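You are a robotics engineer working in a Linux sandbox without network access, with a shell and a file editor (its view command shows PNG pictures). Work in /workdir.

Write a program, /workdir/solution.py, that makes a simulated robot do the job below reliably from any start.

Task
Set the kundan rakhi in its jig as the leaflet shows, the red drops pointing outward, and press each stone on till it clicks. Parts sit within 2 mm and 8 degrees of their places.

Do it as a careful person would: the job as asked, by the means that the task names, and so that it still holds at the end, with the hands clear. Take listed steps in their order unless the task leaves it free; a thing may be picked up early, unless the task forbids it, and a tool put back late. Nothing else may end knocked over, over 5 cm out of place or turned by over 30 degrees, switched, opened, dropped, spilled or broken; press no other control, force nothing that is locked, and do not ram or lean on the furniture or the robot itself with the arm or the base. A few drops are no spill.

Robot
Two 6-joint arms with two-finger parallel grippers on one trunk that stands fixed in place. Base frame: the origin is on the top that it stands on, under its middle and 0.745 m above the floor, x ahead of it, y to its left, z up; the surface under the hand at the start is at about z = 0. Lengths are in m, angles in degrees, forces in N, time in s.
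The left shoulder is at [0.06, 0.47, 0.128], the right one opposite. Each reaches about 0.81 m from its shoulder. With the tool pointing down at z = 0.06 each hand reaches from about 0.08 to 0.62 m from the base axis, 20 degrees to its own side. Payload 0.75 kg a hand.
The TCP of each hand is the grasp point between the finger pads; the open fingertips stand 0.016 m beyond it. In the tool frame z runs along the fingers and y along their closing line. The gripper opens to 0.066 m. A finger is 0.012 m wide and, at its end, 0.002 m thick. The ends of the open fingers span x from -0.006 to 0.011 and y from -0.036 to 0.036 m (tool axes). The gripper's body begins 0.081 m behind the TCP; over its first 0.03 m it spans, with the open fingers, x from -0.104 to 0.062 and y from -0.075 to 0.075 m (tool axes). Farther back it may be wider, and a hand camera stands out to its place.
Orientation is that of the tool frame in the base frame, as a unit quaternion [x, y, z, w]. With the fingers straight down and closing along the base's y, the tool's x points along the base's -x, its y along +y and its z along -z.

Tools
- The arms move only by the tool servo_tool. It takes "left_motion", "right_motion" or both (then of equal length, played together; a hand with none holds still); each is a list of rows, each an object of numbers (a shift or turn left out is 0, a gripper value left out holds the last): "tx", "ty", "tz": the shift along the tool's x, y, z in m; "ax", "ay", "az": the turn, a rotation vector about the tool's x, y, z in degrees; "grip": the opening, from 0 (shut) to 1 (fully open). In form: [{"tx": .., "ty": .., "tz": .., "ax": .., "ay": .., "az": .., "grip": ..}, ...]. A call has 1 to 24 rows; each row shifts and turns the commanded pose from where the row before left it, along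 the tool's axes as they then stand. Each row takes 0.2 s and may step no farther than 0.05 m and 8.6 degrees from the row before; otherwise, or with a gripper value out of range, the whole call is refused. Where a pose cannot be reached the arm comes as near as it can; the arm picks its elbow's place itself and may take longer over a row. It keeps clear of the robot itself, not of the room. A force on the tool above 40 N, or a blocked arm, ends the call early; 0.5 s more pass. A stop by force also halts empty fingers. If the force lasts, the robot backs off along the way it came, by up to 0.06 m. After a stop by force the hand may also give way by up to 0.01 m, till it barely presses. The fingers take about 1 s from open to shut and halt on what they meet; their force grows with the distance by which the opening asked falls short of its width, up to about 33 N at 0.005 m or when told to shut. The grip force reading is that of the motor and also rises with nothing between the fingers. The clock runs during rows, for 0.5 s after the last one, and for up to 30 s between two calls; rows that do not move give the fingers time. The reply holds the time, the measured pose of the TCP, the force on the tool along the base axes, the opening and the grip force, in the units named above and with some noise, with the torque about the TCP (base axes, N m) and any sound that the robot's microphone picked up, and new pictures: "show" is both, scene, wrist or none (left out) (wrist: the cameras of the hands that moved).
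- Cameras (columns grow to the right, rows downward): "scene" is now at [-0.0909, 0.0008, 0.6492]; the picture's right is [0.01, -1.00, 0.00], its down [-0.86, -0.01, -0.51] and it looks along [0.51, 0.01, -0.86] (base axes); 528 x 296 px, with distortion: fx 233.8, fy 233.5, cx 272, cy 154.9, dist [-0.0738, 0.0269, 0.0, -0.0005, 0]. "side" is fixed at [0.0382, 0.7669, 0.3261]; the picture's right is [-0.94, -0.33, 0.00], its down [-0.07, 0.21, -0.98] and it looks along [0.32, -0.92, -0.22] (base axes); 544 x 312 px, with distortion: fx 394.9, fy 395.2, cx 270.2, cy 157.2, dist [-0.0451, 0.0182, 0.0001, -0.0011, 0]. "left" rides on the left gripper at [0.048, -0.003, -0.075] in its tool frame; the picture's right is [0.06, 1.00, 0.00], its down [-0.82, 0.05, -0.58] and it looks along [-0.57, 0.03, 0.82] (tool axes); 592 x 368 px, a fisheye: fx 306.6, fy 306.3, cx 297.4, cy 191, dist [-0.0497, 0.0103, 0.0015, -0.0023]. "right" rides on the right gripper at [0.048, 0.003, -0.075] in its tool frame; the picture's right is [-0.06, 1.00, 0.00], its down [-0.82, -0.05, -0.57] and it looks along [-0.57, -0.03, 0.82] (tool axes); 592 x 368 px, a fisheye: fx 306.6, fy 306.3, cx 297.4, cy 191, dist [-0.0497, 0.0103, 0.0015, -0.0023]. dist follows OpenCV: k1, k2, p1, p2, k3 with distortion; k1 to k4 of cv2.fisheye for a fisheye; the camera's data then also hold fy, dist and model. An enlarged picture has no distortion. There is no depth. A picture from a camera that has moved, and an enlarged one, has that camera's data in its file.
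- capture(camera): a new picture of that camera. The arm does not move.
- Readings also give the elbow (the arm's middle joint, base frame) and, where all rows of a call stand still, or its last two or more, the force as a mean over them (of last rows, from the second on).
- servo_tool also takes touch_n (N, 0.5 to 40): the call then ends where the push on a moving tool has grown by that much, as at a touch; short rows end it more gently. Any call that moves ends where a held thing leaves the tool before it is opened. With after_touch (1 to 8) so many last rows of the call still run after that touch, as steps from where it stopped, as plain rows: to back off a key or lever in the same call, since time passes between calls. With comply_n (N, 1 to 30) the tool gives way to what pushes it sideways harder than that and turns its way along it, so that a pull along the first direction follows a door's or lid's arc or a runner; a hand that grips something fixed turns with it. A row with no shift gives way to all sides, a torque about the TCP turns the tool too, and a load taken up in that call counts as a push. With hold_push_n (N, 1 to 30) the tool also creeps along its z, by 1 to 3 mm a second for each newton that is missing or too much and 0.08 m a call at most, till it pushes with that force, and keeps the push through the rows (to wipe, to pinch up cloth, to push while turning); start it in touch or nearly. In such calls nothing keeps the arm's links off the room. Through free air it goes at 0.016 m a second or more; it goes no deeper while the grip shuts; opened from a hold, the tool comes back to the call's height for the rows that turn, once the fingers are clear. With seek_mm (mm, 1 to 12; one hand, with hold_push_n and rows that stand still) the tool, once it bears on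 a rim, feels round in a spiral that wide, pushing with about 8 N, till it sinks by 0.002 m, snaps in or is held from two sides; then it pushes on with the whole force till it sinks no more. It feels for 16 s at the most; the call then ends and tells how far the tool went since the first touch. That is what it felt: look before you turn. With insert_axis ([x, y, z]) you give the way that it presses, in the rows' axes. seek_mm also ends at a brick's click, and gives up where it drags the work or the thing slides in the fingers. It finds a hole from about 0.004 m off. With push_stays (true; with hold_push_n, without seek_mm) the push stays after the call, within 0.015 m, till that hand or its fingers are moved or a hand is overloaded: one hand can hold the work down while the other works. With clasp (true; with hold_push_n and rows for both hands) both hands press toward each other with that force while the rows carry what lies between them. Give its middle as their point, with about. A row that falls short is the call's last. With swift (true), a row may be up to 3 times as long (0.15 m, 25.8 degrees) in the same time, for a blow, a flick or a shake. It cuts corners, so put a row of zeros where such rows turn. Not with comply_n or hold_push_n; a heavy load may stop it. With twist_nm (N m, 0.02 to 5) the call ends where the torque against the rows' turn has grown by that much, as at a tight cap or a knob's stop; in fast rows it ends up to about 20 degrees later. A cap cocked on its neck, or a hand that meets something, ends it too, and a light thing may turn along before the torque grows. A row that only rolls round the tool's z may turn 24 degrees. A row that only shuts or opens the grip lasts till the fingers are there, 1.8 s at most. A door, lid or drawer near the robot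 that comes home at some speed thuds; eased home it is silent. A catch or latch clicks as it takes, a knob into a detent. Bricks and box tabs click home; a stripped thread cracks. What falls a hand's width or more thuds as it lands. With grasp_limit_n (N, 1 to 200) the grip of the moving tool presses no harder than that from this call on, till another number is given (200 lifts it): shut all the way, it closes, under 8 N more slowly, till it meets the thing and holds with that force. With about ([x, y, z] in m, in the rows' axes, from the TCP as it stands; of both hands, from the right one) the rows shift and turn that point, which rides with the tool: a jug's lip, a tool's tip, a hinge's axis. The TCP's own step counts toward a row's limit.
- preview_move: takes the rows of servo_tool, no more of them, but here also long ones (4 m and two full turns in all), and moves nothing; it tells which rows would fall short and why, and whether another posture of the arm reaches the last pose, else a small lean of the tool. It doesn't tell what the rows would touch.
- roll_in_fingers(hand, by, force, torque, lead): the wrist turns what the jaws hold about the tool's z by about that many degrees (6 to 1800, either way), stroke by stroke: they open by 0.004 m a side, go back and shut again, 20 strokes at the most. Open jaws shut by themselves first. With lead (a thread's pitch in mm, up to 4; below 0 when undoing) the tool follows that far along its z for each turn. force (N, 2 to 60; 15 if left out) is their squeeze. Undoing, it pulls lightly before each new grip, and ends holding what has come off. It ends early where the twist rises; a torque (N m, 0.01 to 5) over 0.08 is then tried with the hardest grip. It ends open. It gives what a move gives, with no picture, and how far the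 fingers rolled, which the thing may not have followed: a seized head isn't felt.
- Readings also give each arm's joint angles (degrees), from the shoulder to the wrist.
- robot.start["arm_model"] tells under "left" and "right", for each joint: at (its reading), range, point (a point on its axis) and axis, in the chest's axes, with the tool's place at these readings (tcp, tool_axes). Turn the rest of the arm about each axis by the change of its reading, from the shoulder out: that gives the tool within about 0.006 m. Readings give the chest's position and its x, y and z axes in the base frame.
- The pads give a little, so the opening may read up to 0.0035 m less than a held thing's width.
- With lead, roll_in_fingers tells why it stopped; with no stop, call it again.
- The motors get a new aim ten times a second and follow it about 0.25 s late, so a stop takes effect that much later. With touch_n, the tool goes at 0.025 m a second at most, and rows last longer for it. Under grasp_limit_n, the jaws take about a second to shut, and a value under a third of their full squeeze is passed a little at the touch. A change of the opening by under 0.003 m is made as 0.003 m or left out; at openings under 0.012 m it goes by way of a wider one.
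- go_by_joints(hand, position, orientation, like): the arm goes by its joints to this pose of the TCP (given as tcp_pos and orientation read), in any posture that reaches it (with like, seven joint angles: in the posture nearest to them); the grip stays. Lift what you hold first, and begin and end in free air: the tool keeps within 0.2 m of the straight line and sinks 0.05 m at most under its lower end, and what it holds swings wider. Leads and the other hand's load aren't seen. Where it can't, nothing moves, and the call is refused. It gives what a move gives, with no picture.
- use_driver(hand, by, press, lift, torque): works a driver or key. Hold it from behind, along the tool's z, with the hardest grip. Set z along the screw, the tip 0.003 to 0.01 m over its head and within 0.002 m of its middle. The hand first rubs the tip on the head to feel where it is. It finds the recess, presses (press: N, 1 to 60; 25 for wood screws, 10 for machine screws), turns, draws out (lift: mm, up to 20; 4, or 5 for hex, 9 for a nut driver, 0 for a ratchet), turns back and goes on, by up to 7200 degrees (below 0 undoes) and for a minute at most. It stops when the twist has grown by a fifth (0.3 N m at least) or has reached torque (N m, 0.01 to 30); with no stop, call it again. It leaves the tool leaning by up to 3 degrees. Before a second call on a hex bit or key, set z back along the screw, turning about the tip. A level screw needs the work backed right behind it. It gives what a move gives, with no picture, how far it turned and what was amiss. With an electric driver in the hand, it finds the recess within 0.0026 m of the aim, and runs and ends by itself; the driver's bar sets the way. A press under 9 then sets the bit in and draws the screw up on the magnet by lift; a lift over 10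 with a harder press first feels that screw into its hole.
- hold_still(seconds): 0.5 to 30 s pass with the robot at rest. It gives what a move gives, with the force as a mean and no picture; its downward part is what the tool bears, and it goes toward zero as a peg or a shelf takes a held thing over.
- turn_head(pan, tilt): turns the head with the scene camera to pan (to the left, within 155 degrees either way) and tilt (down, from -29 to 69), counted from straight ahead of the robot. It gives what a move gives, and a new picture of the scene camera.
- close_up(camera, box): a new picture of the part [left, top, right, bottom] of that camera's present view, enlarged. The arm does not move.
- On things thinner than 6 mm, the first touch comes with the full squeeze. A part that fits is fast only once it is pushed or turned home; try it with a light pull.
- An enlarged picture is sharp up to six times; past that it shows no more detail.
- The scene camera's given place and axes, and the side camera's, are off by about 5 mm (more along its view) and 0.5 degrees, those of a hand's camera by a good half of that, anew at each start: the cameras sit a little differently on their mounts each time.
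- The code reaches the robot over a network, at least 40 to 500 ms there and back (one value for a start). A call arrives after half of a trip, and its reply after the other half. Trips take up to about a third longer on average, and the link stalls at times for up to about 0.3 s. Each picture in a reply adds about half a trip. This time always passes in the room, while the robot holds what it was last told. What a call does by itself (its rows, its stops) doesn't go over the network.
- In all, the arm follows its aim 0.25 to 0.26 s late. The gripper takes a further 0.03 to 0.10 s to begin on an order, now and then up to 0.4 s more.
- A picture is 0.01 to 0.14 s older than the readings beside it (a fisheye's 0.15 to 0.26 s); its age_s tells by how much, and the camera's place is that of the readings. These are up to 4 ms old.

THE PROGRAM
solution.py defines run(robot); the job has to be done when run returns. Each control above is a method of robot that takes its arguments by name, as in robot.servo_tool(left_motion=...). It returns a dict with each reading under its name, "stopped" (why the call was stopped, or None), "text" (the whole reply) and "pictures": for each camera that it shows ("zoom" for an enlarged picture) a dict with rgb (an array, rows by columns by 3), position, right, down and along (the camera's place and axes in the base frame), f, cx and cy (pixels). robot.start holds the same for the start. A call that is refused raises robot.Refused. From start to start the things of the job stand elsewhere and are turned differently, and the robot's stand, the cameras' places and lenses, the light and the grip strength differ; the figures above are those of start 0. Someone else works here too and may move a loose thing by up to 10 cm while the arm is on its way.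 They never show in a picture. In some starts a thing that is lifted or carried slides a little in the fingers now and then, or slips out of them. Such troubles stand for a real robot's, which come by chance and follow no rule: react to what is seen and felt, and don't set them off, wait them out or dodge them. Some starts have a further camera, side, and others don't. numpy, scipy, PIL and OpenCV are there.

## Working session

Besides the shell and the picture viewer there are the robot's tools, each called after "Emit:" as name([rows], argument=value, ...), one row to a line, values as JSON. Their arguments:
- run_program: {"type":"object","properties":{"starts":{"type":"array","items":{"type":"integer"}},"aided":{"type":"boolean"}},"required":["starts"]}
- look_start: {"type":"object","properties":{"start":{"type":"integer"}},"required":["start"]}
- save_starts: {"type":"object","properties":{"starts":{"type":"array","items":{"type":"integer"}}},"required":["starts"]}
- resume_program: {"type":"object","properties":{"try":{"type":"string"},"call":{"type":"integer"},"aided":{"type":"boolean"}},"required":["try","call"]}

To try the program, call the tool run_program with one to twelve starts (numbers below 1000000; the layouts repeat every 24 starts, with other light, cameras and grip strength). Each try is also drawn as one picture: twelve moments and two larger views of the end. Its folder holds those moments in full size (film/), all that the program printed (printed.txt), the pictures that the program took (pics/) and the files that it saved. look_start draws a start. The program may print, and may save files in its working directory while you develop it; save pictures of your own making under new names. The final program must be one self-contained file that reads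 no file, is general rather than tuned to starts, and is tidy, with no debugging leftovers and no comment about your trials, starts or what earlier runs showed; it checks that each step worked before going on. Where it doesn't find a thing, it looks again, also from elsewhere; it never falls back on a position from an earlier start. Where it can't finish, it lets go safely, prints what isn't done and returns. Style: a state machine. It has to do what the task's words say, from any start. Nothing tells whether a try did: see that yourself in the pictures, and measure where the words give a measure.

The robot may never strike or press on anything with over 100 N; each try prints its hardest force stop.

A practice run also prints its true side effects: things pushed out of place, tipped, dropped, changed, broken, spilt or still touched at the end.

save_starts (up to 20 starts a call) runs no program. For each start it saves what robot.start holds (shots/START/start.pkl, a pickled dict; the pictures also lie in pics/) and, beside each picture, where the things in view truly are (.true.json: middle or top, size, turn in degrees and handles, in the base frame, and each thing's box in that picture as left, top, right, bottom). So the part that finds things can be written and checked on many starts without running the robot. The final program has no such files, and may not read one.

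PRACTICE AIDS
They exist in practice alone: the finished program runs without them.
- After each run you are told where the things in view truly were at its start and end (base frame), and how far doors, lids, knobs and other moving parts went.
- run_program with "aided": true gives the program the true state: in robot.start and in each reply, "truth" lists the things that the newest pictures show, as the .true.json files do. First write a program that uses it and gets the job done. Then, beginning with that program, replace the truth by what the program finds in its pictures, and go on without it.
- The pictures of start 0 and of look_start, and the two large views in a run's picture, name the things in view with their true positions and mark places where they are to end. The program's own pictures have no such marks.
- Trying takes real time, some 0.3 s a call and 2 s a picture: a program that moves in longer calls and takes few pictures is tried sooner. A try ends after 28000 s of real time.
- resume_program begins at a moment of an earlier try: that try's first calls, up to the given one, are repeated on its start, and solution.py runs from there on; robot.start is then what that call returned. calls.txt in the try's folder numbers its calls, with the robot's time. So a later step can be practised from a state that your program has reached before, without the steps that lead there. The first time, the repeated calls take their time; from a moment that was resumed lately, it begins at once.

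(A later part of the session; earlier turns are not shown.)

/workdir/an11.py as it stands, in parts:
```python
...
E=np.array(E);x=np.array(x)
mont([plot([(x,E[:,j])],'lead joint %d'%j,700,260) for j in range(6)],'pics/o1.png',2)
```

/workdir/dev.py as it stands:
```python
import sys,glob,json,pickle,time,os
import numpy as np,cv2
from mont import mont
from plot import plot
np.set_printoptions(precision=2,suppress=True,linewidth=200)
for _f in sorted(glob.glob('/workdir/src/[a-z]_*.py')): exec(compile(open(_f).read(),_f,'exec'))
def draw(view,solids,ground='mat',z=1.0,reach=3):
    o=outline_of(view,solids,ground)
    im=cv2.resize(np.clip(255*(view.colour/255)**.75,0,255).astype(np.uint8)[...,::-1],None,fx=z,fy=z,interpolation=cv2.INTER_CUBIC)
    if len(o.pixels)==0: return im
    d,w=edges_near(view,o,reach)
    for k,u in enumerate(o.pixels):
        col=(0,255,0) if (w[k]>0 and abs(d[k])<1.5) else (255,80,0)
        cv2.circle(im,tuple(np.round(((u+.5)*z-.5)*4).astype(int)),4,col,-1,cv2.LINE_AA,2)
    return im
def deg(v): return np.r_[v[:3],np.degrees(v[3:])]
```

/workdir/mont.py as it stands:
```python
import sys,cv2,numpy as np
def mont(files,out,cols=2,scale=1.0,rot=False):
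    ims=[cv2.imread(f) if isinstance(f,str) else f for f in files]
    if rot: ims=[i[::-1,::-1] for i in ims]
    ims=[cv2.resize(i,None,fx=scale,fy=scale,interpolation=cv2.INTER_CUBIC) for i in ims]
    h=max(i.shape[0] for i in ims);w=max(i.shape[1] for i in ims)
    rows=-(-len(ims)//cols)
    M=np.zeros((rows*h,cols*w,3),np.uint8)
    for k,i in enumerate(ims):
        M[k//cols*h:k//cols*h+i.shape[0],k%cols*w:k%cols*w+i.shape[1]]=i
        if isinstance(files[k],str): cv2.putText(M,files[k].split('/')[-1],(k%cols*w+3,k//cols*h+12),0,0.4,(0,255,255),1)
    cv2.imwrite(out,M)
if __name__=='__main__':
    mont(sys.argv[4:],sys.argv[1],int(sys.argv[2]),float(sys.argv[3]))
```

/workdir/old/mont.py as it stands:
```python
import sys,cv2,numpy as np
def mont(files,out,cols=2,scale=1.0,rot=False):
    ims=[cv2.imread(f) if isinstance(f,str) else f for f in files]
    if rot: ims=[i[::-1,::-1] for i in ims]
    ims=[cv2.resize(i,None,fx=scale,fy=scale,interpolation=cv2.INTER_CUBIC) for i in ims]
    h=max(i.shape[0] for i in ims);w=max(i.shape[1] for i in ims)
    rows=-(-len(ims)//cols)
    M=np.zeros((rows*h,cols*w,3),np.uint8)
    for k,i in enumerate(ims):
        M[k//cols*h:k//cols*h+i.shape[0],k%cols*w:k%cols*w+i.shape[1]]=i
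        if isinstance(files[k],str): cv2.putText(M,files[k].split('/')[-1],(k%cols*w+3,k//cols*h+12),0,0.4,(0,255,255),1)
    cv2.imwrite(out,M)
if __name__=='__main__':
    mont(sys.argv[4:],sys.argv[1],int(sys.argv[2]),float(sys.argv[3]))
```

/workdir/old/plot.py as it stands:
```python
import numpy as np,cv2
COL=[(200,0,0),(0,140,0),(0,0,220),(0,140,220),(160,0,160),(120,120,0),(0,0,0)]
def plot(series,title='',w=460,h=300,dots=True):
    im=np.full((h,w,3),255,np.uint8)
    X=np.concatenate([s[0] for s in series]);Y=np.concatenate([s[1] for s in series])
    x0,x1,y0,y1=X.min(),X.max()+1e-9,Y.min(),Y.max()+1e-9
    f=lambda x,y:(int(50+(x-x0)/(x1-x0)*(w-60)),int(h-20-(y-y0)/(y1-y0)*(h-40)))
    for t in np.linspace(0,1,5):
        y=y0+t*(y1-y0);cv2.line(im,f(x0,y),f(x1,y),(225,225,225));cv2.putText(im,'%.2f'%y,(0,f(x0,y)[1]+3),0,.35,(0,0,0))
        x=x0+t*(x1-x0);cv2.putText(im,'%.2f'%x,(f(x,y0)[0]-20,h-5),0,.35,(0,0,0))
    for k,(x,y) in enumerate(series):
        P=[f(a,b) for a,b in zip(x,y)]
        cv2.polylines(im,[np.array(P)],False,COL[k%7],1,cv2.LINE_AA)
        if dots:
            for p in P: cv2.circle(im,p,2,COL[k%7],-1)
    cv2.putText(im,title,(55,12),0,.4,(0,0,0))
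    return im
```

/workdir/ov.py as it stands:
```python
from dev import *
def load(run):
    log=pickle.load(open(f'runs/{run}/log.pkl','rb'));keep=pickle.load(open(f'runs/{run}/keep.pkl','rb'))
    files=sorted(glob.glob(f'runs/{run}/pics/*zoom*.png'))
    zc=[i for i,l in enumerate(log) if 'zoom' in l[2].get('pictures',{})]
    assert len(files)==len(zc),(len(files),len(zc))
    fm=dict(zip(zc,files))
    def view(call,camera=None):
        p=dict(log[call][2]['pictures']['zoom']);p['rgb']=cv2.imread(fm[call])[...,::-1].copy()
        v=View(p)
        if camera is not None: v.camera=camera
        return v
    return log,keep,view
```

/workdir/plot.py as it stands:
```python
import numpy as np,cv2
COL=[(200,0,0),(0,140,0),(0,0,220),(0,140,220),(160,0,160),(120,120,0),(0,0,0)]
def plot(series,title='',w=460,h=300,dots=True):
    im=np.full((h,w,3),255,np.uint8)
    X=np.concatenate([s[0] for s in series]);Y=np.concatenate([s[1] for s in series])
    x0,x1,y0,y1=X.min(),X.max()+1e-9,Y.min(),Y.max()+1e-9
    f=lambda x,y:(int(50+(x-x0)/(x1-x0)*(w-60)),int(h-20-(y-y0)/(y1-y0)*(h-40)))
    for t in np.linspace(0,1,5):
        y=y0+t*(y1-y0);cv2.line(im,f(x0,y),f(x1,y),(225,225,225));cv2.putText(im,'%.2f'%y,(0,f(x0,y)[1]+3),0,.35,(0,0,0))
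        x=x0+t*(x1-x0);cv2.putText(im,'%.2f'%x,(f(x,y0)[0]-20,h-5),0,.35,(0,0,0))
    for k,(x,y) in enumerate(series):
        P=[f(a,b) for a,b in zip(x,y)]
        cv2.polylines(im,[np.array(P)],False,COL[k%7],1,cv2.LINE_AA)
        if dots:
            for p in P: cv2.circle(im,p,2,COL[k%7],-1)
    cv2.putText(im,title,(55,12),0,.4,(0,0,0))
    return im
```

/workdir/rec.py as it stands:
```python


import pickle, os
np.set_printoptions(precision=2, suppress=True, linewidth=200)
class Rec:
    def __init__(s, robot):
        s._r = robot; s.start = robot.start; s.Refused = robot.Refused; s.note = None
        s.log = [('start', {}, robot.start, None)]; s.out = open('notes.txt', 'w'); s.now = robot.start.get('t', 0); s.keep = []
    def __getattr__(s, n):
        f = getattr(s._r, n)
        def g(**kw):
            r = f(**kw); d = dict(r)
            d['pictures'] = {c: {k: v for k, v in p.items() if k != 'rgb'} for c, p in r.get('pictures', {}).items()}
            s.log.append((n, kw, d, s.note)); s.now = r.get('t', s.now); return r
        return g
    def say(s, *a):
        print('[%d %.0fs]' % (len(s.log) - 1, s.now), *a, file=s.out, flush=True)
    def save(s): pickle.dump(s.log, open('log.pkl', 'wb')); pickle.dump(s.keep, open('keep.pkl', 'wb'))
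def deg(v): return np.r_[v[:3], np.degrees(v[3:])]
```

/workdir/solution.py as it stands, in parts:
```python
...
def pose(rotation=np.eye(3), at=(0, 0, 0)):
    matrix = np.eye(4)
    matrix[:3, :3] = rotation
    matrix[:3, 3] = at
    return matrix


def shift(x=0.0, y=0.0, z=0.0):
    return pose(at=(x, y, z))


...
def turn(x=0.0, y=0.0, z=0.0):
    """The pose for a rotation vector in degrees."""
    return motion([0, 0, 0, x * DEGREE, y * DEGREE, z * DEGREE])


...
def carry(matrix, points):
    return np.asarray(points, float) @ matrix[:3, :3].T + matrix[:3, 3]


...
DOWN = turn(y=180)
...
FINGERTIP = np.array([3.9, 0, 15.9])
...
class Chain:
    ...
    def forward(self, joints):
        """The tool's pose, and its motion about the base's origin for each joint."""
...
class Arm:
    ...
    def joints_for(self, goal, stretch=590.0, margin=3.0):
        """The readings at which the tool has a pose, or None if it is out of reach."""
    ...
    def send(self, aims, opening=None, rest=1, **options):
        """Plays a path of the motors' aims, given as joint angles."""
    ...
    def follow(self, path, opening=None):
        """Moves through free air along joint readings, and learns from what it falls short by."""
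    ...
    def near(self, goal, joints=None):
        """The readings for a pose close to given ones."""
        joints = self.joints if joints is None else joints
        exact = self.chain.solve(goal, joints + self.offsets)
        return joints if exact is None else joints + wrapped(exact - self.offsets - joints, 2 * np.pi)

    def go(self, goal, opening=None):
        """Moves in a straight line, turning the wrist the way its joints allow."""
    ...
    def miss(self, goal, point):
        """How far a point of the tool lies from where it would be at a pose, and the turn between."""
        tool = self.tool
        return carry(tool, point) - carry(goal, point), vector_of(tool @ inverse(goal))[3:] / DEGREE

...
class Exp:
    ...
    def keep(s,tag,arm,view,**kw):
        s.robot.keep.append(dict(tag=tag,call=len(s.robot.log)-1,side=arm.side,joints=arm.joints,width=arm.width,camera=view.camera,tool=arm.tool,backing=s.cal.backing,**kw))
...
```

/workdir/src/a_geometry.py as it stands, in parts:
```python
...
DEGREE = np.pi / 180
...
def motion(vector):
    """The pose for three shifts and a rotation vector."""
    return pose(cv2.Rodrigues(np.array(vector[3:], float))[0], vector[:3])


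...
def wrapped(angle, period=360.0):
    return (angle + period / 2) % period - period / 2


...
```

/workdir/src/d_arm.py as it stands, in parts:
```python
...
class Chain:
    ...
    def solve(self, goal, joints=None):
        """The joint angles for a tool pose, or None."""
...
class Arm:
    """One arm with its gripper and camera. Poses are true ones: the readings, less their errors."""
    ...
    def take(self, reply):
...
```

Emit:
run_program(starts=[1,5,42], aided=true)

```text
start 1: the program ran to its end; ended at 741 s after 430 calls; force stops 0; side effects: none; picture: runs/012_start1/film.png
truly, at the start (base frame, m): crystal border middle [0.385, 0.145, 0.023], turned -90.0 degrees; ball chain border middle [0.303, 0.22, 0.023], turned -90.0 degrees; ruby border middle [0.385, 0.22, 0.023], turned -90.0 degrees; centre tile middle [0.315, 0.147, 0.022], turned -90.0 degrees; drop stone middle [0.408, -0.095, 0.024], turned 0.0 degrees; drop stone middle [0.408, -0.175, 0.024], turned 0.0 degrees; drop stone middle [0.364, -0.135, 0.024], turned 0.0 degrees; drop stone middle [0.32, -0.215, 0.024], turned 0.0 degrees; round stone middle [0.405, -0.135, 0.024], turned -90.0 degrees; round stone middle [0.361, -0.215, 0.024], turned -90.0 degrees; round stone middle [0.317, -0.095, 0.024], turned -90.0 degrees; round stone middle [0.317, -0.175, 0.024], turned -90.0 degrees; round stone middle [0.361, -0.175, 0.024], turned -90.0 degrees; rakhi backing middle [0.298, 0.015, 0.034], turned -90.0 degrees; rakhi tie middle [0.255, 0.119, 0.014]; rakhi board middle [0.323, 0.015, 0.014], turned -90.0 degrees
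truly, at the end (base frame, m): crystal border middle [0.385, 0.145, 0.023], turned -90.0 degrees; ball chain border middle [0.303, 0.22, 0.023], turned -90.0 degrees; ruby border middle [0.385, 0.22, 0.023], turned -90.0 degrees; centre tile middle [0.315, 0.147, 0.022], turned -90.0 degrees; drop stone middle [0.408, -0.095, 0.024], turned 0.0 degrees; drop stone middle [0.408, -0.175, 0.024], turned 0.0 degrees; drop stone middle [0.364, -0.135, 0.024], turned 0.0 degrees; drop stone middle [0.32, -0.215, 0.024], turned 0.0 degrees; round stone middle [0.405, -0.135, 0.024], turned -90.0 degrees; round stone middle [0.361, -0.215, 0.024], turned -90.0 degrees; round stone middle [0.317, -0.095, 0.024], turned -90.0 degrees; round stone middle [0.317, -0.175, 0.024], turned -90.0 degrees; round stone middle [0.361, -0.175, 0.024], turned -90.0 degrees; orange t-shirt middle [0.321, 0.454, 0.032], its own corners (two of the hem, then the upper outer ends) [[0.242, 0.45, 0.001], [0.314, 0.458, 0.001], [0.37, 0.356, 0.001], [0.266, 0.531, 0.001]], the middle of its top edge [0.405, 0.432, 0.005], 20% lying open; rakhi tie middle [0.255, 0.119, 0.014]; rakhi tie middle [0.258, -0.088, 0.014]

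start 5: the program ran to its end; ended at 731 s after 429 calls; force stops 0; side effects: none; picture: runs/012_start5/film.png
truly, at the start (base frame, m): crystal border middle [0.385, 0.095, 0.023], turned -90.0 degrees; ball chain border middle [0.303, 0.17, 0.023], turned -90.0 degrees; ruby border middle [0.385, 0.17, 0.023], turned -90.0 degrees; centre tile middle [0.315, 0.097, 0.022], turned -90.0 degrees; drop stone middle [0.408, -0.145, 0.024], turned 0.0 degrees; drop stone middle [0.408, -0.225, 0.024], turned 0.0 degrees; drop stone middle [0.364, -0.185, 0.024], turned 0.0 degrees; drop stone middle [0.32, -0.265, 0.024], turned 0.0 degrees; round stone middle [0.405, -0.185, 0.024], turned -90.0 degrees; round stone middle [0.361, -0.265, 0.024], turned -90.0 degrees; round stone middle [0.317, -0.145, 0.024], turned -90.0 degrees; round stone middle [0.317, -0.225, 0.024], turned -90.0 degrees; round stone middle [0.361, -0.225, 0.024], turned -90.0 degrees; rakhi tie middle [0.255, 0.069, 0.014]; rakhi backing middle [0.298, -0.035, 0.034], turned -90.0 degrees; rakhi board middle [0.323, -0.035, 0.014], turned -90.0 degrees
truly, at the end (base frame, m): crystal border middle [0.385, 0.095, 0.023], turned -90.0 degrees; ball chain border middle [0.303, 0.17, 0.023], turned -90.0 degrees; ruby border middle [0.385, 0.17, 0.023], turned -90.0 degrees; centre tile middle [0.315, 0.097, 0.022], turned -90.0 degrees; drop stone middle [0.408, -0.145, 0.024], turned 0.0 degrees; drop stone middle [0.408, -0.225, 0.024], turned 0.0 degrees; drop stone middle [0.364, -0.185, 0.024], turned 0.0 degrees; drop stone middle [0.32, -0.265, 0.024], turned 0.0 degrees; round stone middle [0.405, -0.185, 0.024], turned -90.0 degrees; round stone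 middle [0.361, -0.265, 0.024], turned -90.0 degrees; round stone middle [0.317, -0.145, 0.024], turned -90.0 degrees; round stone middle [0.317, -0.225, 0.024], turned -90.0 degrees; round stone middle [0.361, -0.225, 0.024], turned -90.0 degrees; orange t-shirt middle [0.321, 0.404, 0.032], its own corners (two of the hem, then the upper outer ends) [[0.242, 0.4, 0.001], [0.314, 0.408, 0.001], [0.37, 0.306, 0.001], [0.266, 0.481, 0.001]], the middle of its top edge [0.405, 0.382, 0.005], 20% lying open; rakhi tie middle [0.258, -0.138, 0.014]; rakhi tie middle [0.255, 0.069, 0.014]

start 42: the program ran to its end; ended at 692 s after 430 calls; force stops 0; side effects: none; picture: runs/012_start42/film.png
truly, at the start (base frame, m): crystal border middle [0.385, 0.145, 0.023], turned -90.0 degrees; ball chain border middle [0.303, 0.22, 0.023], turned -90.0 degrees; ruby border middle [0.385, 0.22, 0.023], turned -90.0 degrees; centre tile middle [0.315, 0.147, 0.022], turned -90.0 degrees; drop stone middle [0.408, -0.095, 0.024], turned 0.0 degrees; drop stone middle [0.408, -0.175, 0.024], turned 0.0 degrees; drop stone middle [0.364, -0.135, 0.024], turned 0.0 degrees; drop stone middle [0.32, -0.215, 0.024], turned 0.0 degrees; round stone middle [0.405, -0.135, 0.024], turned -90.0 degrees; round stone middle [0.361, -0.215, 0.024], turned -90.0 degrees; round stone middle [0.317, -0.095, 0.024], turned -90.0 degrees; round stone middle [0.317, -0.175, 0.024], turned -90.0 degrees; round stone middle [0.361, -0.175, 0.024], turned -90.0 degrees; rakhi backing middle [0.298, 0.015, 0.034], turned -90.0 degrees; rakhi tie middle [0.255, 0.119, 0.014]; rakhi board middle [0.323, 0.015, 0.014], turned -90.0 degrees
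truly, at the end (base frame, m): crystal border middle [0.385, 0.145, 0.023], turned -90.0 degrees; ball chain border middle [0.303, 0.22, 0.023], turned -90.0 degrees; ruby border middle [0.385, 0.22, 0.023], turned -90.0 degrees; centre tile middle [0.315, 0.147, 0.022], turned -90.0 degrees; drop stone middle [0.408, -0.095, 0.024], turned 0.0 degrees; drop stone middle [0.408, -0.175, 0.024], turned 0.0 degrees; drop stone middle [0.364, -0.135, 0.024], turned 0.0 degrees; drop stone middle [0.32, -0.215, 0.024], turned 0.0 degrees; round stone middle [0.405, -0.135, 0.024], turned -90.0 degrees; round stone middle [0.361, -0.215, 0.024], turned -90.0 degrees; round stone middle [0.317, -0.095, 0.024], turned -90.0 degrees; round stone middle [0.317, -0.175, 0.024], turned -90.0 degrees; round stone middle [0.361, -0.175, 0.024], turned -90.0 degrees; orange t-shirt middle [0.321, 0.454, 0.032], its own corners (two of the hem, then the upper outer ends) [[0.242, 0.45, 0.001], [0.314, 0.458, 0.001], [0.37, 0.356, 0.001], [0.266, 0.531, 0.001]], the middle of its top edge [0.405, 0.432, 0.005], 20% lying open; rakhi tie middle [0.255, 0.119, 0.014]; rakhi tie middle [0.258, -0.088, 0.014]
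```

```bash
cd /workdir; grep -h "offsets\|fingers" runs/012_*/notes.txt; grep -h "view" runs/012_start1/notes.txt | head -24; python3 - <<'E'
import re,glob,numpy as np
np.set_printoptions(precision=2,suppress=True,linewidth=200)
S={0:[],1:[],2:[]};G=[]
for f in glob.glob('runs/012_*/notes.txt'):
    for l in open(f):
        v=[np.array(x.split(),float) for x in re.findall(r'\[([-\d\. e]+)\]',l)]
        if 'settle' in l: S[int(l.split('settle')[1].split()[0])].append(np.r_[v[0],v[1],v[2]])
        if 'go miss' in l: G.append(np.r_[v[0],v[1]])
G=np.array(G);print('go',G.mean(0),G.std(0),abs(G).max(0))
for k in S:
    D=np.array(S[k]);r=np.hypot(D[:,0],D[:,1]);print(k,D.mean(0),D.std(0),'lat pct',np.percentile(r,[25,50,75,95,100]),'z',np.percentile(abs(D[:,2]),[25,50,75,95,100]))
E
```

```text
[57 91s] fingers [-0.08  0.02 -0.71  0.14  0.44 -0.07] 0.86 144
[59 93s] fingers [ 0.17 -0.15 -0.18 -0.26  0.05  0.18] 0.88 182
[61 95s] fingers [ 0.09  0.03 -0.2   0.01  0.22  0.22] 0.71 204
[62 98s] left offsets [-0.76 -0.07  0.5   1.11  0.58  0.26] mount [-0.87  0.44  5.86 -0.3  -0.   -0.08] B [296.68  15.5   25.06  -0.     0.     0.42]
[292 495s] fingers [ 0.04  0.3  -1.03  0.23  0.05 -0.33] 0.72 97
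[294 497s] fingers [ 0.22  0.13 -0.68 -0.03  0.13 -0.2 ] 0.8 152
[296 499s] fingers [ 1.95  0.14 -4.74  0.09  0.06 -0.25] 0.71 212
[297 502s] right offsets [ 0.65  0.02  0.62 -2.63  0.81  1.49] mount [ 0.15 -2.49 -3.65 -0.18 -0.28  0.21] B [292.28  13.19  24.52   0.     0.    -0.05]
[57 85s] fingers [-0.18 -0.03 -0.17 -0.23  0.06  0.61] 0.82 97
[59 87s] fingers [-0.16  0.01  0.11 -0.11  0.04  0.52] 0.91 166
[61 89s] fingers [ 0.15 -0.13 -0.83 -0.27 -0.16  0.19] 0.8 227
[62 91s] left offsets [-0.21 -0.33  0.32  1.41 -1.04 -0.56] mount [-1.11  2.2  -7.61 -0.21  0.36 -0.46] B [298.67  13.18  27.01   0.    -0.    -0.16]
[291 464s] fingers [ 0.09  0.13 -1.22  0.07  0.03 -0.02] 0.59 88
[293 466s] fingers [ 0.61 -0.05 -1.92 -0.15  0.1  -0.06] 0.84 174
[295 468s] fingers [ 2.25  0.07 -5.81 -0.01  0.11 -0.11] 0.69 213
[296 470s] right offsets [-1.31 -0.32  0.31  1.82  1.44 -0.09] mount [-0.69 -2.53  7.28 -0.19 -0.07  0.02] B [298.87  13.49  26.23   0.    -0.    -0.47]
[57 94s] fingers [ 0.08 -0.94 -0.52 -0.11  0.34 -0.1 ] 0.81 141
[59 96s] fingers [ 0.22 -0.48  0.04  0.03  0.21  0.32] 0.77 174
[61 98s] fingers [ 0.76 -0.36 -1.77 -0.36  0.29  0.19] 0.56 159
[62 100s] left offsets [-1.2  -0.23 -0.24  2.28  2.22 -5.09] mount [-0.08  3.23 -0.06 -0.08 -0.05 -0.14] B [296.41 -34.82  26.59   0.    -0.     0.65]
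[291 495s] fingers [-0.12  0.05 -0.83  0.02  0.21  0.25] 0.86 124
[293 497s] fingers [ 0.22  0.06 -0.93  0.04  0.14  0.27] 0.84 160
[295 499s] fingers [ 1.06  0.07 -3.05 -0.02  0.24  0.14] 0.63 185
[296 501s] right offsets [-0.46  0.31 -0.1   0.11  2.28 -2.08] mount [ 0.95  1.24  2.02 -0.29  0.07 -0.34] B [293.56 -36.03  25.66   0.    -0.     0.12]
[6 12s] view 0 [-2.66 -1.01  4.66 -0.18 -1.13 -0.92] 0.84 253
[11 22s] view 1 [ 7.   -5.03 -3.17 -0.39 -0.57  0.39] 0.95 280
[15 27s] view 2 [-1.44  0.62 -0.45 -0.2   0.22 -0.03] 0.92 255
[19 32s] view 3 [ 0.1   0.02  0.26 -0.15 -0.13 -0.08] 0.99 302
[23 39s] view 4 [-0.38  0.   -0.48 -0.08  0.03  0.06] 0.94 255
[27 44s] view 5 [ 0.07 -0.16 -0.65 -0.01  0.21  0.02] 0.96 267
[31 50s] view 6 [-0.1  -0.68 -0.12  0.14  0.25  0.03] 0.97 270
[35 56s] view 7 [ 0.44  0.18 -0.36 -0.09  0.16 -0.13] 0.92 256
[39 62s] view 8 [-0.04  0.29  0.21 -0.2  -0.29 -0.05] 1.0 305
[43 67s] view 9 [ 0.16  0.25 -0.62 -0.01  0.21  0.02] 0.93 268
[47 74s] view 10 [-0.16  0.25  0.4   0.07 -0.12 -0.04] 0.97 287
[51 79s] view 11 [ 0.17  0.08  0.5  -0.67 -0.23  0.07] 0.76 236
[242 417s] view 0 [-7.25 11.18  2.11  2.04  2.28  0.59] 0.84 243
[246 425s] view 1 [-3.3  -4.74 -0.64  0.23 -1.06  0.03] 0.97 283
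[250 431s] view 2 [-0.96 -0.76 -0.5   0.62  0.05  0.07] 0.95 261
[254 437s] view 3 [ 0.06 -0.14  0.01  0.08 -0.19  0.06] 0.98 304
[258 443s] view 4 [ 0.26  0.24  0.26  0.12  0.18 -0.1 ] 0.87 250
[262 448s] view 5 [-0.17  0.03 -0.06 -0.58  0.04  0.04] 0.73 226
[266 454s] view 6 [-0.47  0.1  -0.72  0.18  0.22 -0.1 ] 0.9 259
[270 460s] view 7 [ 0.21 -0.24 -0.15  0.19 -0.04 -0.15] 0.95 270
[274 465s] view 8 [ 0.08  0.11 -0.6   0.1   0.16  0.1 ] 0.95 273
[278 470s] view 9 [-0.18 -0.01 -0.34  0.12  0.15  0.13] 0.98 270
[282 477s] view 10 [-0.16 -0.05  0.37  0.05 -0.16  0.03] 0.98 287
[286 484s] view 11 [-0.17  0.01  0.11  0.26  0.4   0.  ] 0.9 257
go [-0.31  0.06 -1.29  0.03  0.12 -0.01] [1.14 1.13 1.39 0.26 0.2  0.21] [3.5  3.94 6.93 0.76 0.67 0.63]
0 [-0.22  0.02 -0.79  0.01  0.11  0.12 -0.04 -0.35 -0.07 -0.02 -0.11 -0.06] [0.85 0.81 1.03 0.18 0.17 0.17 0.1  0.27 0.23 0.26 0.3  0.21] lat pct [0.54 0.81 1.42 2.11 3.55] z [0.38 0.82 1.41 2.4  4.94]
1 [-0.21  0.08 -0.25  0.02  0.04  0.03 -0.04 -0.35 -0.1  -0.03 -0.1  -0.06] [0.79 0.83 0.89 0.15 0.16 0.17 0.11 0.28 0.23 0.27 0.31 0.22] lat pct [0.52 0.94 1.33 2.03 3.49] z [0.26 0.6  0.99 1.81 2.86]
2 [-0.16 -0.04 -0.28 -0.01  0.01  0.04 -0.05 -0.35 -0.13 -0.03 -0.07 -0.07] [0.71 0.67 0.86 0.15 0.15 0.15 0.1  0.27 0.23 0.28 0.3  0.23] lat pct [0.41 0.7  1.07 1.8  2.55] z [0.22 0.48 0.98 1.98 2.37]
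```

```bash
cd /workdir && cat > an12.py <<'E'
from dev import *
log=pickle.load(open(f'runs/{sys.argv[1]}/log.pkl','rb'));side=sys.argv[2];a,b=int(sys.argv[3]),int(sys.argv[4])
class R: start=log[0][2]
A=Arm(R,side);C=A.tool;Cl=C;ql=A.joints
for k,(n,kw,r,note) in enumerate(log):
    if side+'_motion' not in kw: continue
    q0=A.joints;T0=A.tool;A.take(r)
    for row in kw[side+'_motion']: C=C@motion([row.get(x,0)*1e3 for x in('tx','ty','tz')]+[row.get(x,0)*DEGREE for x in('ax','ay','az')])
    qc=A.chain.solve(C,A.joints)
    u=np.r_[(C[:3,3]-A.chain.shoulder)[:2],0];u/=np.linalg.norm(u);M=np.array([u,np.cross([0,0,1],u),[0,0,1]])
    if a<=k<b: print(k,len(kw[side+'_motion']),'dcmd',M@(C-Cl)[:3,3],'dp',M@(A.tool-T0)[:3,3],'lag',M@(A.tool-C)[:3,3],'lead',np.degrees(wrapped(qc-A.joints,2*np.pi)))
    Cl=C
E
python3 an12.py 012_start1 left 63 125
```

```text
63 3 dcmd [ 1.6  -0.81  7.39] dp [ 0.54 -0.06  1.6 ] lag [-0.59  0.49 -1.07] lead [-0.06 -0.28  0.26  0.29 -0.47 -0.38]
64 7 dcmd [-14.4  144.51  -2.26] dp [-12.44 144.09  -5.7 ] lag [ 1.54  0.23 -4.5 ] lead [ 0.05 -1.02  0.76 -0.05 -0.46 -0.11]
65 3 dcmd [ -2.48  -4.22 -30.68] dp [ -2.39  -5.2  -19.6 ] lag [ 1.63 -0.74  6.57] lead [-0.05  0.47  0.57 -0.1  -0.58 -0.14]
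66 6 dcmd [0.62 4.13 0.97] dp [0.11 4.67 0.8 ] lag [ 1.11 -0.22  6.4 ] lead [-0.06  0.63  0.28  0.08 -0.32 -0.3 ]
67 6 dcmd [ 0.56 -0.6   0.51] dp [ 0.   -0.57  0.5 ] lag [ 0.55 -0.18  6.39] lead [-0.04  0.78  0.02  0.04 -0.13 -0.1 ]
68 6 dcmd [ 0.56 -0.26  0.21] dp [ 0.15 -1.13  0.7 ] lag [ 0.14 -1.05  6.88] lead [-0.2   0.83  0.04  0.18 -0.29 -0.6 ]
70 3 dcmd [ 4.72 -1.67 34.22] dp [ 0.5  -0.63 19.3 ] lag [-4.07 -0.02 -8.03] lead [ 0.03 -0.54 -0.71 -0.08 -0.04 -0.16]
71 20 dcmd [  4.79   8.45 -17.79] dp [ 9.02  7.94 -6.9 ] lag [ 0.16 -0.45  2.85] lead [-0.11  0.4  -0.09  0.13  0.07 -0.34]
72 3 dcmd [ -5.29  -2.66 -19.75] dp [ -4.95  -0.71 -16.9 ] lag [0.5  1.5  5.71] lead [ 0.28  0.89 -0.33 -0.24  0.3  -0.05]
73 6 dcmd [1.37 2.35 1.58] dp [3.68 1.68 3.  ] lag [2.83 0.82 7.13] lead [ 0.07  0.33  0.92  0.06 -0.59 -0.17]
74 6 dcmd [-0.93 -0.82 -0.25] dp [-3.32 -0.34 -2.4 ] lag [0.43 1.3  4.98] lead [ 0.13  0.49  0.19  0.06 -0.3   0.04]
75 6 dcmd [ 1.1  -0.62  1.17] dp [ 1.13 -2.26  2.4 ] lag [ 0.45 -0.34  6.21] lead [-0.11  0.61  0.23  0.16 -0.39 -0.14]
77 3 dcmd [ 4.05 -1.16 34.62] dp [ 2.12  0.14 21.  ] lag [-1.47  0.96 -7.41] lead [ 0.12 -0.75 -0.26 -0.01  0.06  0.1 ]
78 7 dcmd [-18.95  -7.62  -6.46] dp [-17.06  -7.29  -2.6 ] lag [ 0.4   1.26 -3.55] lead [ 0.23 -0.84  0.67 -0.25 -0.76  0.07]
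79 3 dcmd [ -1.26   3.6  -30.44] dp [ -0.37   2.33 -20.8 ] lag [ 1.29 -0.01  6.1 ] lead [ 0.04  0.69  0.13 -0.12 -0.08  0.24]
80 6 dcmd [ 0.65 -2.06  1.91] dp [-1.02 -3.2   2.6 ] lag [-0.37 -1.15  6.78] lead [-0.23  0.97 -0.15  0.22 -0.19 -0.22]
81 6 dcmd [1.33 0.97 0.45] dp [2.03 2.22 0.1 ] lag [0.33 0.1  6.43] lead [-0.09  0.73  0.15  0.27 -0.42 -0.28]
82 6 dcmd [ 0.11 -0.36  0.41] dp [ 0.92 -0.34  0.7 ] lag [1.14 0.12 6.72] lead [-0.05  0.67  0.31  0.16 -0.41 -0.25]
84 3 dcmd [ 5.67 -1.37 35.26] dp [ 1.55  0.45 20.6 ] lag [-2.98  1.94 -7.94] lead [ 0.33 -0.54 -0.68 -0.25  0.32  0.61]
85 24 dcmd [  1.86  -3.47 -14.76] dp [ 3.92 -4.58 -3.5 ] lag [-0.93  0.81  3.32] lead [ 0.1   0.58 -0.24 -0.03 -0.02  0.03]
86 9 dcmd [ 0.78 -1.45 -1.  ] dp [ 0.82 -1.61 -0.8 ] lag [-0.89  0.64  3.52] lead [ 0.06  0.48 -0.04 -0.02 -0.31 -0.  ]
87 3 dcmd [ -3.6    2.43 -21.62] dp [ -2.13   0.52 -17.2 ] lag [ 0.58 -1.26  7.94] lead [-0.21  0.92  0.13  0.1  -0.37 -0.07]
88 6 dcmd [0.32 0.06 0.79] dp [-0.    0.14 -2.1 ] lag [ 0.27 -1.18  5.05] lead [-0.22  0.62  0.01  0.2  -0.17 -0.18]
89 6 dcmd [ 0.33 -0.03  2.05] dp [1.04 0.8  4.6 ] lag [ 0.98 -0.35  7.6 ] lead [-0.1   0.75  0.33  0.12 -0.52 -0.28]
90 6 dcmd [-0.33 -0.51 -0.7 ] dp [-0.42 -0.15 -1.4 ] lag [0.89 0.01 6.9 ] lead [-0.01  0.79  0.13  0.03 -0.21  0.06]
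92 3 dcmd [ 5.69 -1.66 35.25] dp [ 1.99 -0.37 21.1 ] lag [-2.8   1.3  -7.26] lead [ 0.09 -0.55 -0.54  0.12  0.09 -0.46]
93 10 dcmd [  7.61   9.76 -18.41] dp [ 9.15  9.37 -7.8 ] lag [-1.24  0.97  3.35] lead [ 0.04  0.54 -0.26  0.19 -0.13  0.15]
94 3 dcmd [ -4.08  -3.97 -19.79] dp [ -1.73  -2.92 -16.8 ] lag [1.11 2.   6.34] lead [ 0.28  0.48  0.48 -0.08 -0.54  0.15]
95 6 dcmd [0.71 3.84 1.45] dp [0.77 2.2  2.4 ] lag [1.18 0.35 7.29] lead [ 0.07  0.51  0.6  -0.05 -0.71  0.03]
96 6 dcmd [ 0.23 -0.27  0.04] dp [ 0.79 -1.48  1.3 ] lag [ 1.74 -0.86  8.55] lead [-0.05  0.51  0.87 -0.13 -0.93  0.2 ]
97 6 dcmd [-0.26  0.61 -0.73] dp [-0.63 -0.78 -3.6 ] lag [ 1.36 -2.25  5.68] lead [-0.23  0.53  0.27 -0.11 -0.18 -0.21]
99 3 dcmd [ 4.87 -1.8  36.43] dp [-0.   0.  20.6] lag [ -3.5   -0.45 -10.15] lead [ 0.02 -0.49 -1.22 -0.2   0.75 -0.12]
100 14 dcmd [-11.23  10.54  -6.57] dp [-8.54 10.66 -2.3 ] lag [-0.82 -0.25 -5.88] lead [ 0.05 -0.74  0.01 -0.19 -0.1   0.55]
101 3 dcmd [ -1.22  -3.73 -29.91] dp [  0.13  -2.12 -19.  ] lag [0.53 1.35 5.03] lead [ 0.18  0.66 -0.07 -0.05  0.03  0.09]
102 6 dcmd [0.4  3.78 1.7 ] dp [2.08 1.88 3.3 ] lag [ 2.22 -0.55  6.63] lead [-0.06  0.36  0.76 -0.02 -0.65 -0.21]
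103 6 dcmd [-0.89 -0.62 -0.26] dp [-1.4   0.87  0.3 ] lag [1.7  0.94 7.18] lead [ 0.09  0.44  0.75  0.08 -0.8  -0.03]
104 6 dcmd [-0.04 -1.14 -0.44] dp [-0.81 -2.75 -2.1 ] lag [ 0.93 -0.67  5.53] lead [-0.07  0.59  0.16 -0.04 -0.17 -0.1 ]
106 3 dcmd [ 4.54 -0.16 35.52] dp [ 1.99  0.97 20.7 ] lag [-1.62  0.46 -9.29] lead [ 0.17 -0.99 -0.26 -0.25  0.08  0.12]
107 7 dcmd [-115.12   -2.82   -8.69] dp [-114.43   -4.59   -0.1 ] lag [-0.93 -1.32 -0.7 ] lead [-0.23 -0.03 -0.11  0.05 -0.07 -0.13]
108 3 dcmd [ -0.34   0.65 -28.33] dp [  0.57   0.84 -21.9 ] lag [-0.01 -1.12  5.72] lead [-0.22  1.09 -0.21  0.07  0.01 -0.21]
109 6 dcmd [1.14 0.28 1.55] dp [1.78 1.19 1.1 ] lag [ 0.62 -0.21  5.28] lead [ 0.09  0.9  -0.08 -0.26 -0.01  0.33]
110 6 dcmd [ 0.06 -0.43  0.91] dp [ 1.2  -0.36 -0.2 ] lag [ 1.76 -0.13  4.17] lead [-0.11  0.42  0.37  0.16 -0.28 -0.07]
111 6 dcmd [-0.66 -0.22  1.03] dp [-0.93 -2.05  3.  ] lag [ 1.49 -1.96  6.14] lead [-0.31  0.92  0.11 -0.04 -0.07 -0.3 ]
113 3 dcmd [ 5.77 -0.2  30.37] dp [ 0.22  0.92 20.  ] lag [-4.06 -0.84 -4.23] lead [ 0.02  0.02 -0.94 -0.25  0.37  0.14]
114 24 dcmd [  2.21  -2.22 -11.38] dp [ 3.96 -1.12 -3.8 ] lag [-2.31  0.23  3.35] lead [ 0.07  0.97 -0.61 -0.03  0.13 -0.08]
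115 24 dcmd [ 3.38 -1.42 -3.  ] dp [ 3.61 -1.04 -3.6 ] lag [-2.07  0.6   2.75] lead [ 0.22  0.8  -0.55 -0.21  0.1   0.04]
116 1 dcmd [0. 0. 0.] dp [0. 0. 0.] lag [-2.07  0.6   2.75] lead [ 0.22  0.8  -0.55 -0.21  0.1   0.04]
117 3 dcmd [ -5.01  -1.12 -19.25] dp [ -2.4   -0.73 -16.  ] lag [0.54 0.98 6.01] lead [ 0.09  0.83  0.15  0.13 -0.39  0.18]
118 6 dcmd [1.08 2.07 1.  ] dp [1.06 1.06 2.2 ] lag [ 0.52 -0.02  7.2 ] lead [-0.2   0.98  0.2   0.38 -0.5  -0.35]
119 6 dcmd [ 0.42 -0.57 -0.31] dp [ 1.85 -2.25 -1.5 ] lag [ 1.95 -1.71  6.01] lead [-0.33  0.49  0.64  0.12 -0.7  -0.51]
120 6 dcmd [-0.68  0.78  0.6 ] dp [-2.12  0.84  1.5 ] lag [ 0.5  -1.64  6.91] lead [-0.32  1.17 -0.1   0.11 -0.06 -0.38]
122 3 dcmd [ 5.3  -0.05 30.95] dp [ 1.98  1.14 21.6 ] lag [-2.82 -0.45 -2.45] lead [-0.03 -0.15 -0.38 -0.05 -0.18 -0.07]
123 6 dcmd [-19.36  -9.18  -6.12] dp [-15.83  -8.15  -3.3 ] lag [0.72 0.51 0.37] lead [ 0.02 -0.21  0.36  0.12 -0.38  0.04]
124 3 dcmd [ -2.04   0.99 -27.25] dp [ -0.67  -1.43 -19.8 ] lag [ 2.1  -1.92  7.82] lead [-0.4   0.89  0.59  0.14 -0.81 -0.26]
```

```bash
cd /workdir && cat > x4.py <<'E'
from scipy.optimize import nnls
def run(robot):
    robot=Rec(robot)
    try: main(robot)
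    finally: robot.save()
def frame(a,T):
    u=np.r_[(T[:3,3]-a.chain.shoulder)[:2],0];u/=np.linalg.norm(u);return np.array([u,np.cross([0,0,1],u),[0,0,1]])
def jac(a,point):
    tool,Jm=a.chain.forward(a.joints+a.offsets);p=carry(tool,point)
    return np.vstack([Jm[:3]+np.cross(Jm[3:].T,p).T,Jm[3:]/DEGREE])
def ratchet(a,goal,rec,gain,short,ow):
    end=a.near(goal);M=frame(a,goal)
    rolled=turn(*M[0]*2+[0,0,2]);top=a.near(shift(0,0,16)@pose(rolled[:3,:3]@goal[:3,:3],goal[:3,3]),end)
    a.go(a.chain.tool(top+a.offsets));s=np.sign(end-top)
    a.follow([end+(top-end)*.6,end+(top-end)*short])
    qa=a.chain.solve(a.aim,a.joints);W=np.array([1,1,.6,ow,ow,ow])
    for k in range(10):
        g,t=a.miss(goal,FINGERTIP);rec.append(np.r_[M@g,M@t])
        dq=s*nnls(W[:,None]*jac(a,FINGERTIP)*s,-W*np.r_[g,t])[0]
        qa=qa+gain*dq;a.send([qa],rest=0)
def creep(a,goal,rec,gain,start):
    M=frame(a,goal)
    a.go(shift(*M.T@(np.array(start)*[2.5,2.5,3]))@goal);a.follow([a.near(shift(*M.T@(np.array(start)*k))@goal) for k in (1.5,1)])
    for k in range(10):
        g,t=a.miss(goal,FINGERTIP);g=M@g;rec.append(np.r_[g,M@t])
        d=-gain*g
        a.send([a.chain.solve(shift(*M.T@d)@a.aim,a.joints)],rest=0)
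def main(robot):
    L,R=Arm(robot,'left'),Arm(robot,'right');rng=np.random.default_rng(3)
    R.go(shift(330,-423,230)@DOWN);a=L
    for n in range(12):
        while True:
            T=shift(rng.uniform(250,400),rng.uniform(-30,220),85)@turn(z=rng.uniform(-60,60))@DOWN
            if a.joints_for(shift(0,0,30)@T,575,10) is not None: break
        for name,f,args in(('r1',ratchet,(.6,.3,.5)),('r2',ratchet,(.9,.2,.5)),('c1',creep,(.5,(2,2,7))),('c2',creep,(.7,(1.5,1.5,6)))):
            a.go(shift(*rng.uniform(-10,10,2),30)@T);rec=[];f(a,T,rec,*args);robot.keep.append((name,np.array(rec)))
E
cat src/[a-d]_*.py rec.py x4.py > solution.py
cat > an13.py <<'E'
from dev import *
K=sum((pickle.load(open(f,'rb')) for f in glob.glob(f'runs/{sys.argv[1]}_*/keep.pkl')),[])
for name in dict.fromkeys(k[0] for k in K):
    D=np.array([k[1] for k in K if k[0]==name]);r=np.hypot(D[...,0],D[...,1])
    print(name,len(D));print(' lat med',np.median(r,0),'\n lat max',r.max(0),'\n rad mean',D[...,0].mean(0),'\n side mean',D[...,1].mean(0),'\n z mean',D[...,2].mean(0),'\n z min',D[...,2].min(0),'\n rot max',np.linalg.norm(D[...,3:],axis=2).max(0))
    ok=(r<.5)&(abs(D[...,2])<1);print(' first ok',[int(o.argmax()) if o.any() else -1 for o in ok])
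E
```

```text
(no output)
```

Emit:
run_program(starts=[9])

```text
start 9: the program ran to its end; ended at 634 s after 625 calls; force stops 0; side effects: none; picture: runs/013_start9/film.png
truly, at the start (base frame, m): crystal border middle [0.385, 0.145, 0.023], turned -90.0 degrees; ball chain border middle [0.303, 0.22, 0.023], turned -90.0 degrees; ruby border middle [0.385, 0.22, 0.023], turned -90.0 degrees; centre tile middle [0.315, 0.147, 0.022], turned -90.0 degrees; drop stone middle [0.408, -0.095, 0.024], turned 0.0 degrees; drop stone middle [0.408, -0.175, 0.024], turned 0.0 degrees; drop stone middle [0.364, -0.135, 0.024], turned 0.0 degrees; drop stone middle [0.32, -0.215, 0.024], turned 0.0 degrees; round stone middle [0.405, -0.135, 0.024], turned -90.0 degrees; round stone middle [0.361, -0.215, 0.024], turned -90.0 degrees; round stone middle [0.317, -0.095, 0.024], turned -90.0 degrees; round stone middle [0.317, -0.175, 0.024], turned -90.0 degrees; round stone middle [0.361, -0.175, 0.024], turned -90.0 degrees; rakhi backing middle [0.298, 0.015, 0.034], turned -90.0 degrees; rakhi tie middle [0.255, 0.119, 0.014]; rakhi board middle [0.323, 0.015, 0.014], turned -90.0 degrees
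truly, at the end (base frame, m): crystal border middle [0.385, 0.145, 0.023], turned -90.0 degrees; ball chain border middle [0.303, 0.22, 0.023], turned -90.0 degrees; ruby border middle [0.385, 0.22, 0.023], turned -90.0 degrees; centre tile middle [0.315, 0.147, 0.022], turned -90.0 degrees; drop stone middle [0.408, -0.095, 0.024], turned 0.0 degrees; drop stone middle [0.408, -0.175, 0.024], turned 0.0 degrees; drop stone middle [0.364, -0.135, 0.024], turned 0.0 degrees; drop stone middle [0.32, -0.215, 0.024], turned 0.0 degrees; round stone middle [0.405, -0.135, 0.024], turned -90.0 degrees; round stone middle [0.361, -0.215, 0.024], turned -90.0 degrees; round stone middle [0.317, -0.095, 0.024], turned -90.0 degrees; round stone middle [0.317, -0.175, 0.024], turned -90.0 degrees; round stone middle [0.361, -0.175, 0.024], turned -90.0 degrees; rakhi board middle [0.323, 0.015, 0.014], turned -90.0 degrees; rakhi backing middle [0.298, 0.015, 0.034], turned -90.0 degrees; rakhi tie middle [0.255, 0.119, 0.014]
```

```bash
cd /workdir && python3 an13.py 013
```

```text
r1 12
 lat med [1.06 0.68 0.69 0.61 0.54 0.39 0.41 0.38 0.55 0.61] 
 lat max [1.62 1.84 1.84 1.32 1.31 1.2  1.67 0.91 1.41 1.4 ] 
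 rad mean [ 0.03 -0.16 -0.13 -0.33 -0.27 -0.15 -0.24 -0.02  0.13  0.2 ] 
 side mean [ 0.57  0.33  0.35 -0.   -0.05 -0.01 -0.05  0.11 -0.06  0.18] 
 z mean [ 4.84  1.39  0.17 -0.58 -1.04 -1.1  -1.22 -1.46 -1.66 -1.79] 
 z min [ 3.81 -0.62 -0.92 -2.77 -3.78 -3.78 -3.77 -4.87 -4.86 -4.85] 
 rot max [1.27 0.68 0.47 0.62 0.54 0.71 0.71 0.71 0.71 0.72]
 first ok [6, 4, 2, 2, 3, 1, 5, -1, 2, -1, -1, -1]
r2 12
 lat med [0.98 0.71 0.57 0.52 0.52 0.55 0.55 0.63 0.57 0.62] 
 lat max [1.82 1.65 1.42 1.33 1.45 0.95 1.54 1.86 2.   1.78] 
 rad mean [ 0.04 -0.26 -0.43 -0.28 -0.15 -0.06  0.1   0.32  0.54  0.63] 
 side mean [ 0.01 -0.07  0.11  0.19  0.08  0.12  0.13  0.    0.03 -0.02] 
 z mean [ 2.67 -0.64 -1.49 -1.68 -2.15 -2.23 -2.29 -2.4  -2.57 -2.61] 
 z min [ 1.19 -2.89 -2.89 -3.96 -4.16 -4.38 -4.48 -4.48 -4.2  -4.41] 
 rot max [0.98 0.47 0.51 0.6  0.73 0.75 0.84 1.04 1.   0.91]
 first ok [-1, -1, -1, 3, 2, 1, 3, -1, -1, -1, -1, 1]
c1 12
 lat med [2.53 1.18 0.71 0.51 0.47 0.63 0.62 0.65 0.78 0.8 ] 
 lat max [3.82 2.16 1.43 0.89 1.12 1.18 1.34 2.24 1.67 1.21] 
 rad mean [ 1.66  0.84  0.4   0.09  0.13  0.05 -0.21 -0.3  -0.37 -0.32] 
 side mean [ 1.63  0.74  0.47  0.27  0.16  0.06 -0.27 -0.47 -0.51 -0.55] 
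 z mean [ 6.52  3.74  2.04  1.1   0.74  0.34 -0.2  -0.4  -0.45 -0.48] 
 z min [ 4.22  2.32  0.99  0.19  0.1  -2.1  -2.1  -1.99 -1.8  -1.9 ] 
 rot max [0.36 0.42 0.39 0.47 0.47 0.56 0.56 0.59 0.59 0.56]
 first ok [-1, 4, 4, 3, -1, 6, -1, 7, 3, 3, -1, 6]
c2 12
 lat med [2.26 0.81 0.52 0.46 0.43 0.44 0.48 0.71 0.57 0.63] 
 lat max [2.93 2.3  0.95 0.95 1.16 1.46 1.99 2.5  2.59 1.13] 
 rad mean [ 1.45  0.64  0.14 -0.01 -0.22 -0.37 -0.6  -0.9  -0.58 -0.34] 
 side mean [ 1.34  0.34 -0.14 -0.23 -0.41 -0.45 -0.33 -0.23 -0.19 -0.19] 
 z mean [ 6.16  2.29  0.25 -0.05 -0.4  -0.58 -0.63 -0.53  0.08  0.33] 
 z min [ 3.72  1.09 -0.19 -1.22 -1.5  -2.29 -2.28 -1.6  -1.41 -0.98] 
 rot max [0.48 0.4  0.48 0.51 0.62 0.62 0.77 0.87 0.87 0.87]
 first ok [-1, -1, 2, -1, 6, 4, 3, 2, 2, 3, 3, 2]
```

```bash
cd /workdir && python3 - <<'E'
from ov import *
log,keep,view=load('012_start5')
ims=[]
for kind,n in(('chain',2),('tile',1),('drop',2),('white',1)):
    ks=[k for k in keep if k.get('kind')==kind]
    for k in ks[:n]:
        v=view(k['call'],k['camera']);im=np.clip(255*(cv2.imread(sorted(glob.glob('runs/012_start5/pics/*zoom*.png'))[keep.index(k)])/255)**.7,0,255).astype(np.uint8)
        ims.append(im)
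mont(ims,'pics/o1.png',3,1.0)
for t in log[0][2]['truth']: print(t['name'],{k:v for k,v in t.items() if k in('size','centre')})
E
```

```text
crystal border {'centre': [0.385, 0.095, 0.023], 'size': [0.044, 0.044, 0.005]}
ball chain border {'centre': [0.303, 0.17, 0.023], 'size': [0.035, 0.035, 0.005]}
ruby border {'centre': [0.385, 0.17, 0.023], 'size': [0.026, 0.026, 0.005]}
centre tile {'centre': [0.315, 0.097, 0.022], 'size': [0.017, 0.017, 0.004]}
drop stone {'centre': [0.408, -0.145, 0.024], 'size': [0.016, 0.01, 0.008]}
drop stone {'centre': [0.408, -0.225, 0.024], 'size': [0.016, 0.01, 0.008]}
drop stone {'centre': [0.364, -0.185, 0.024], 'size': [0.016, 0.01, 0.008]}
drop stone {'centre': [0.32, -0.265, 0.024], 'size': [0.016, 0.01, 0.008]}
round stone {'centre': [0.405, -0.185, 0.024], 'size': [0.01, 0.01, 0.008]}
round stone {'centre': [0.361, -0.265, 0.024], 'size': [0.01, 0.01, 0.008]}
round stone {'centre': [0.317, -0.145, 0.024], 'size': [0.01, 0.01, 0.008]}
round stone {'centre': [0.317, -0.225, 0.024], 'size': [0.01, 0.01, 0.008]}
round stone {'centre': [0.361, -0.225, 0.024], 'size': [0.01, 0.01, 0.008]}
rakhi tie {'centre': [0.255, 0.069, 0.014]}
rakhi backing {'centre': [0.298, -0.035, 0.034], 'size': [0.086, 0.086, 0.019]}
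rakhi board {'centre': [0.323, -0.035, 0.014], 'size': [0.54, 0.25, 0.027]}
```

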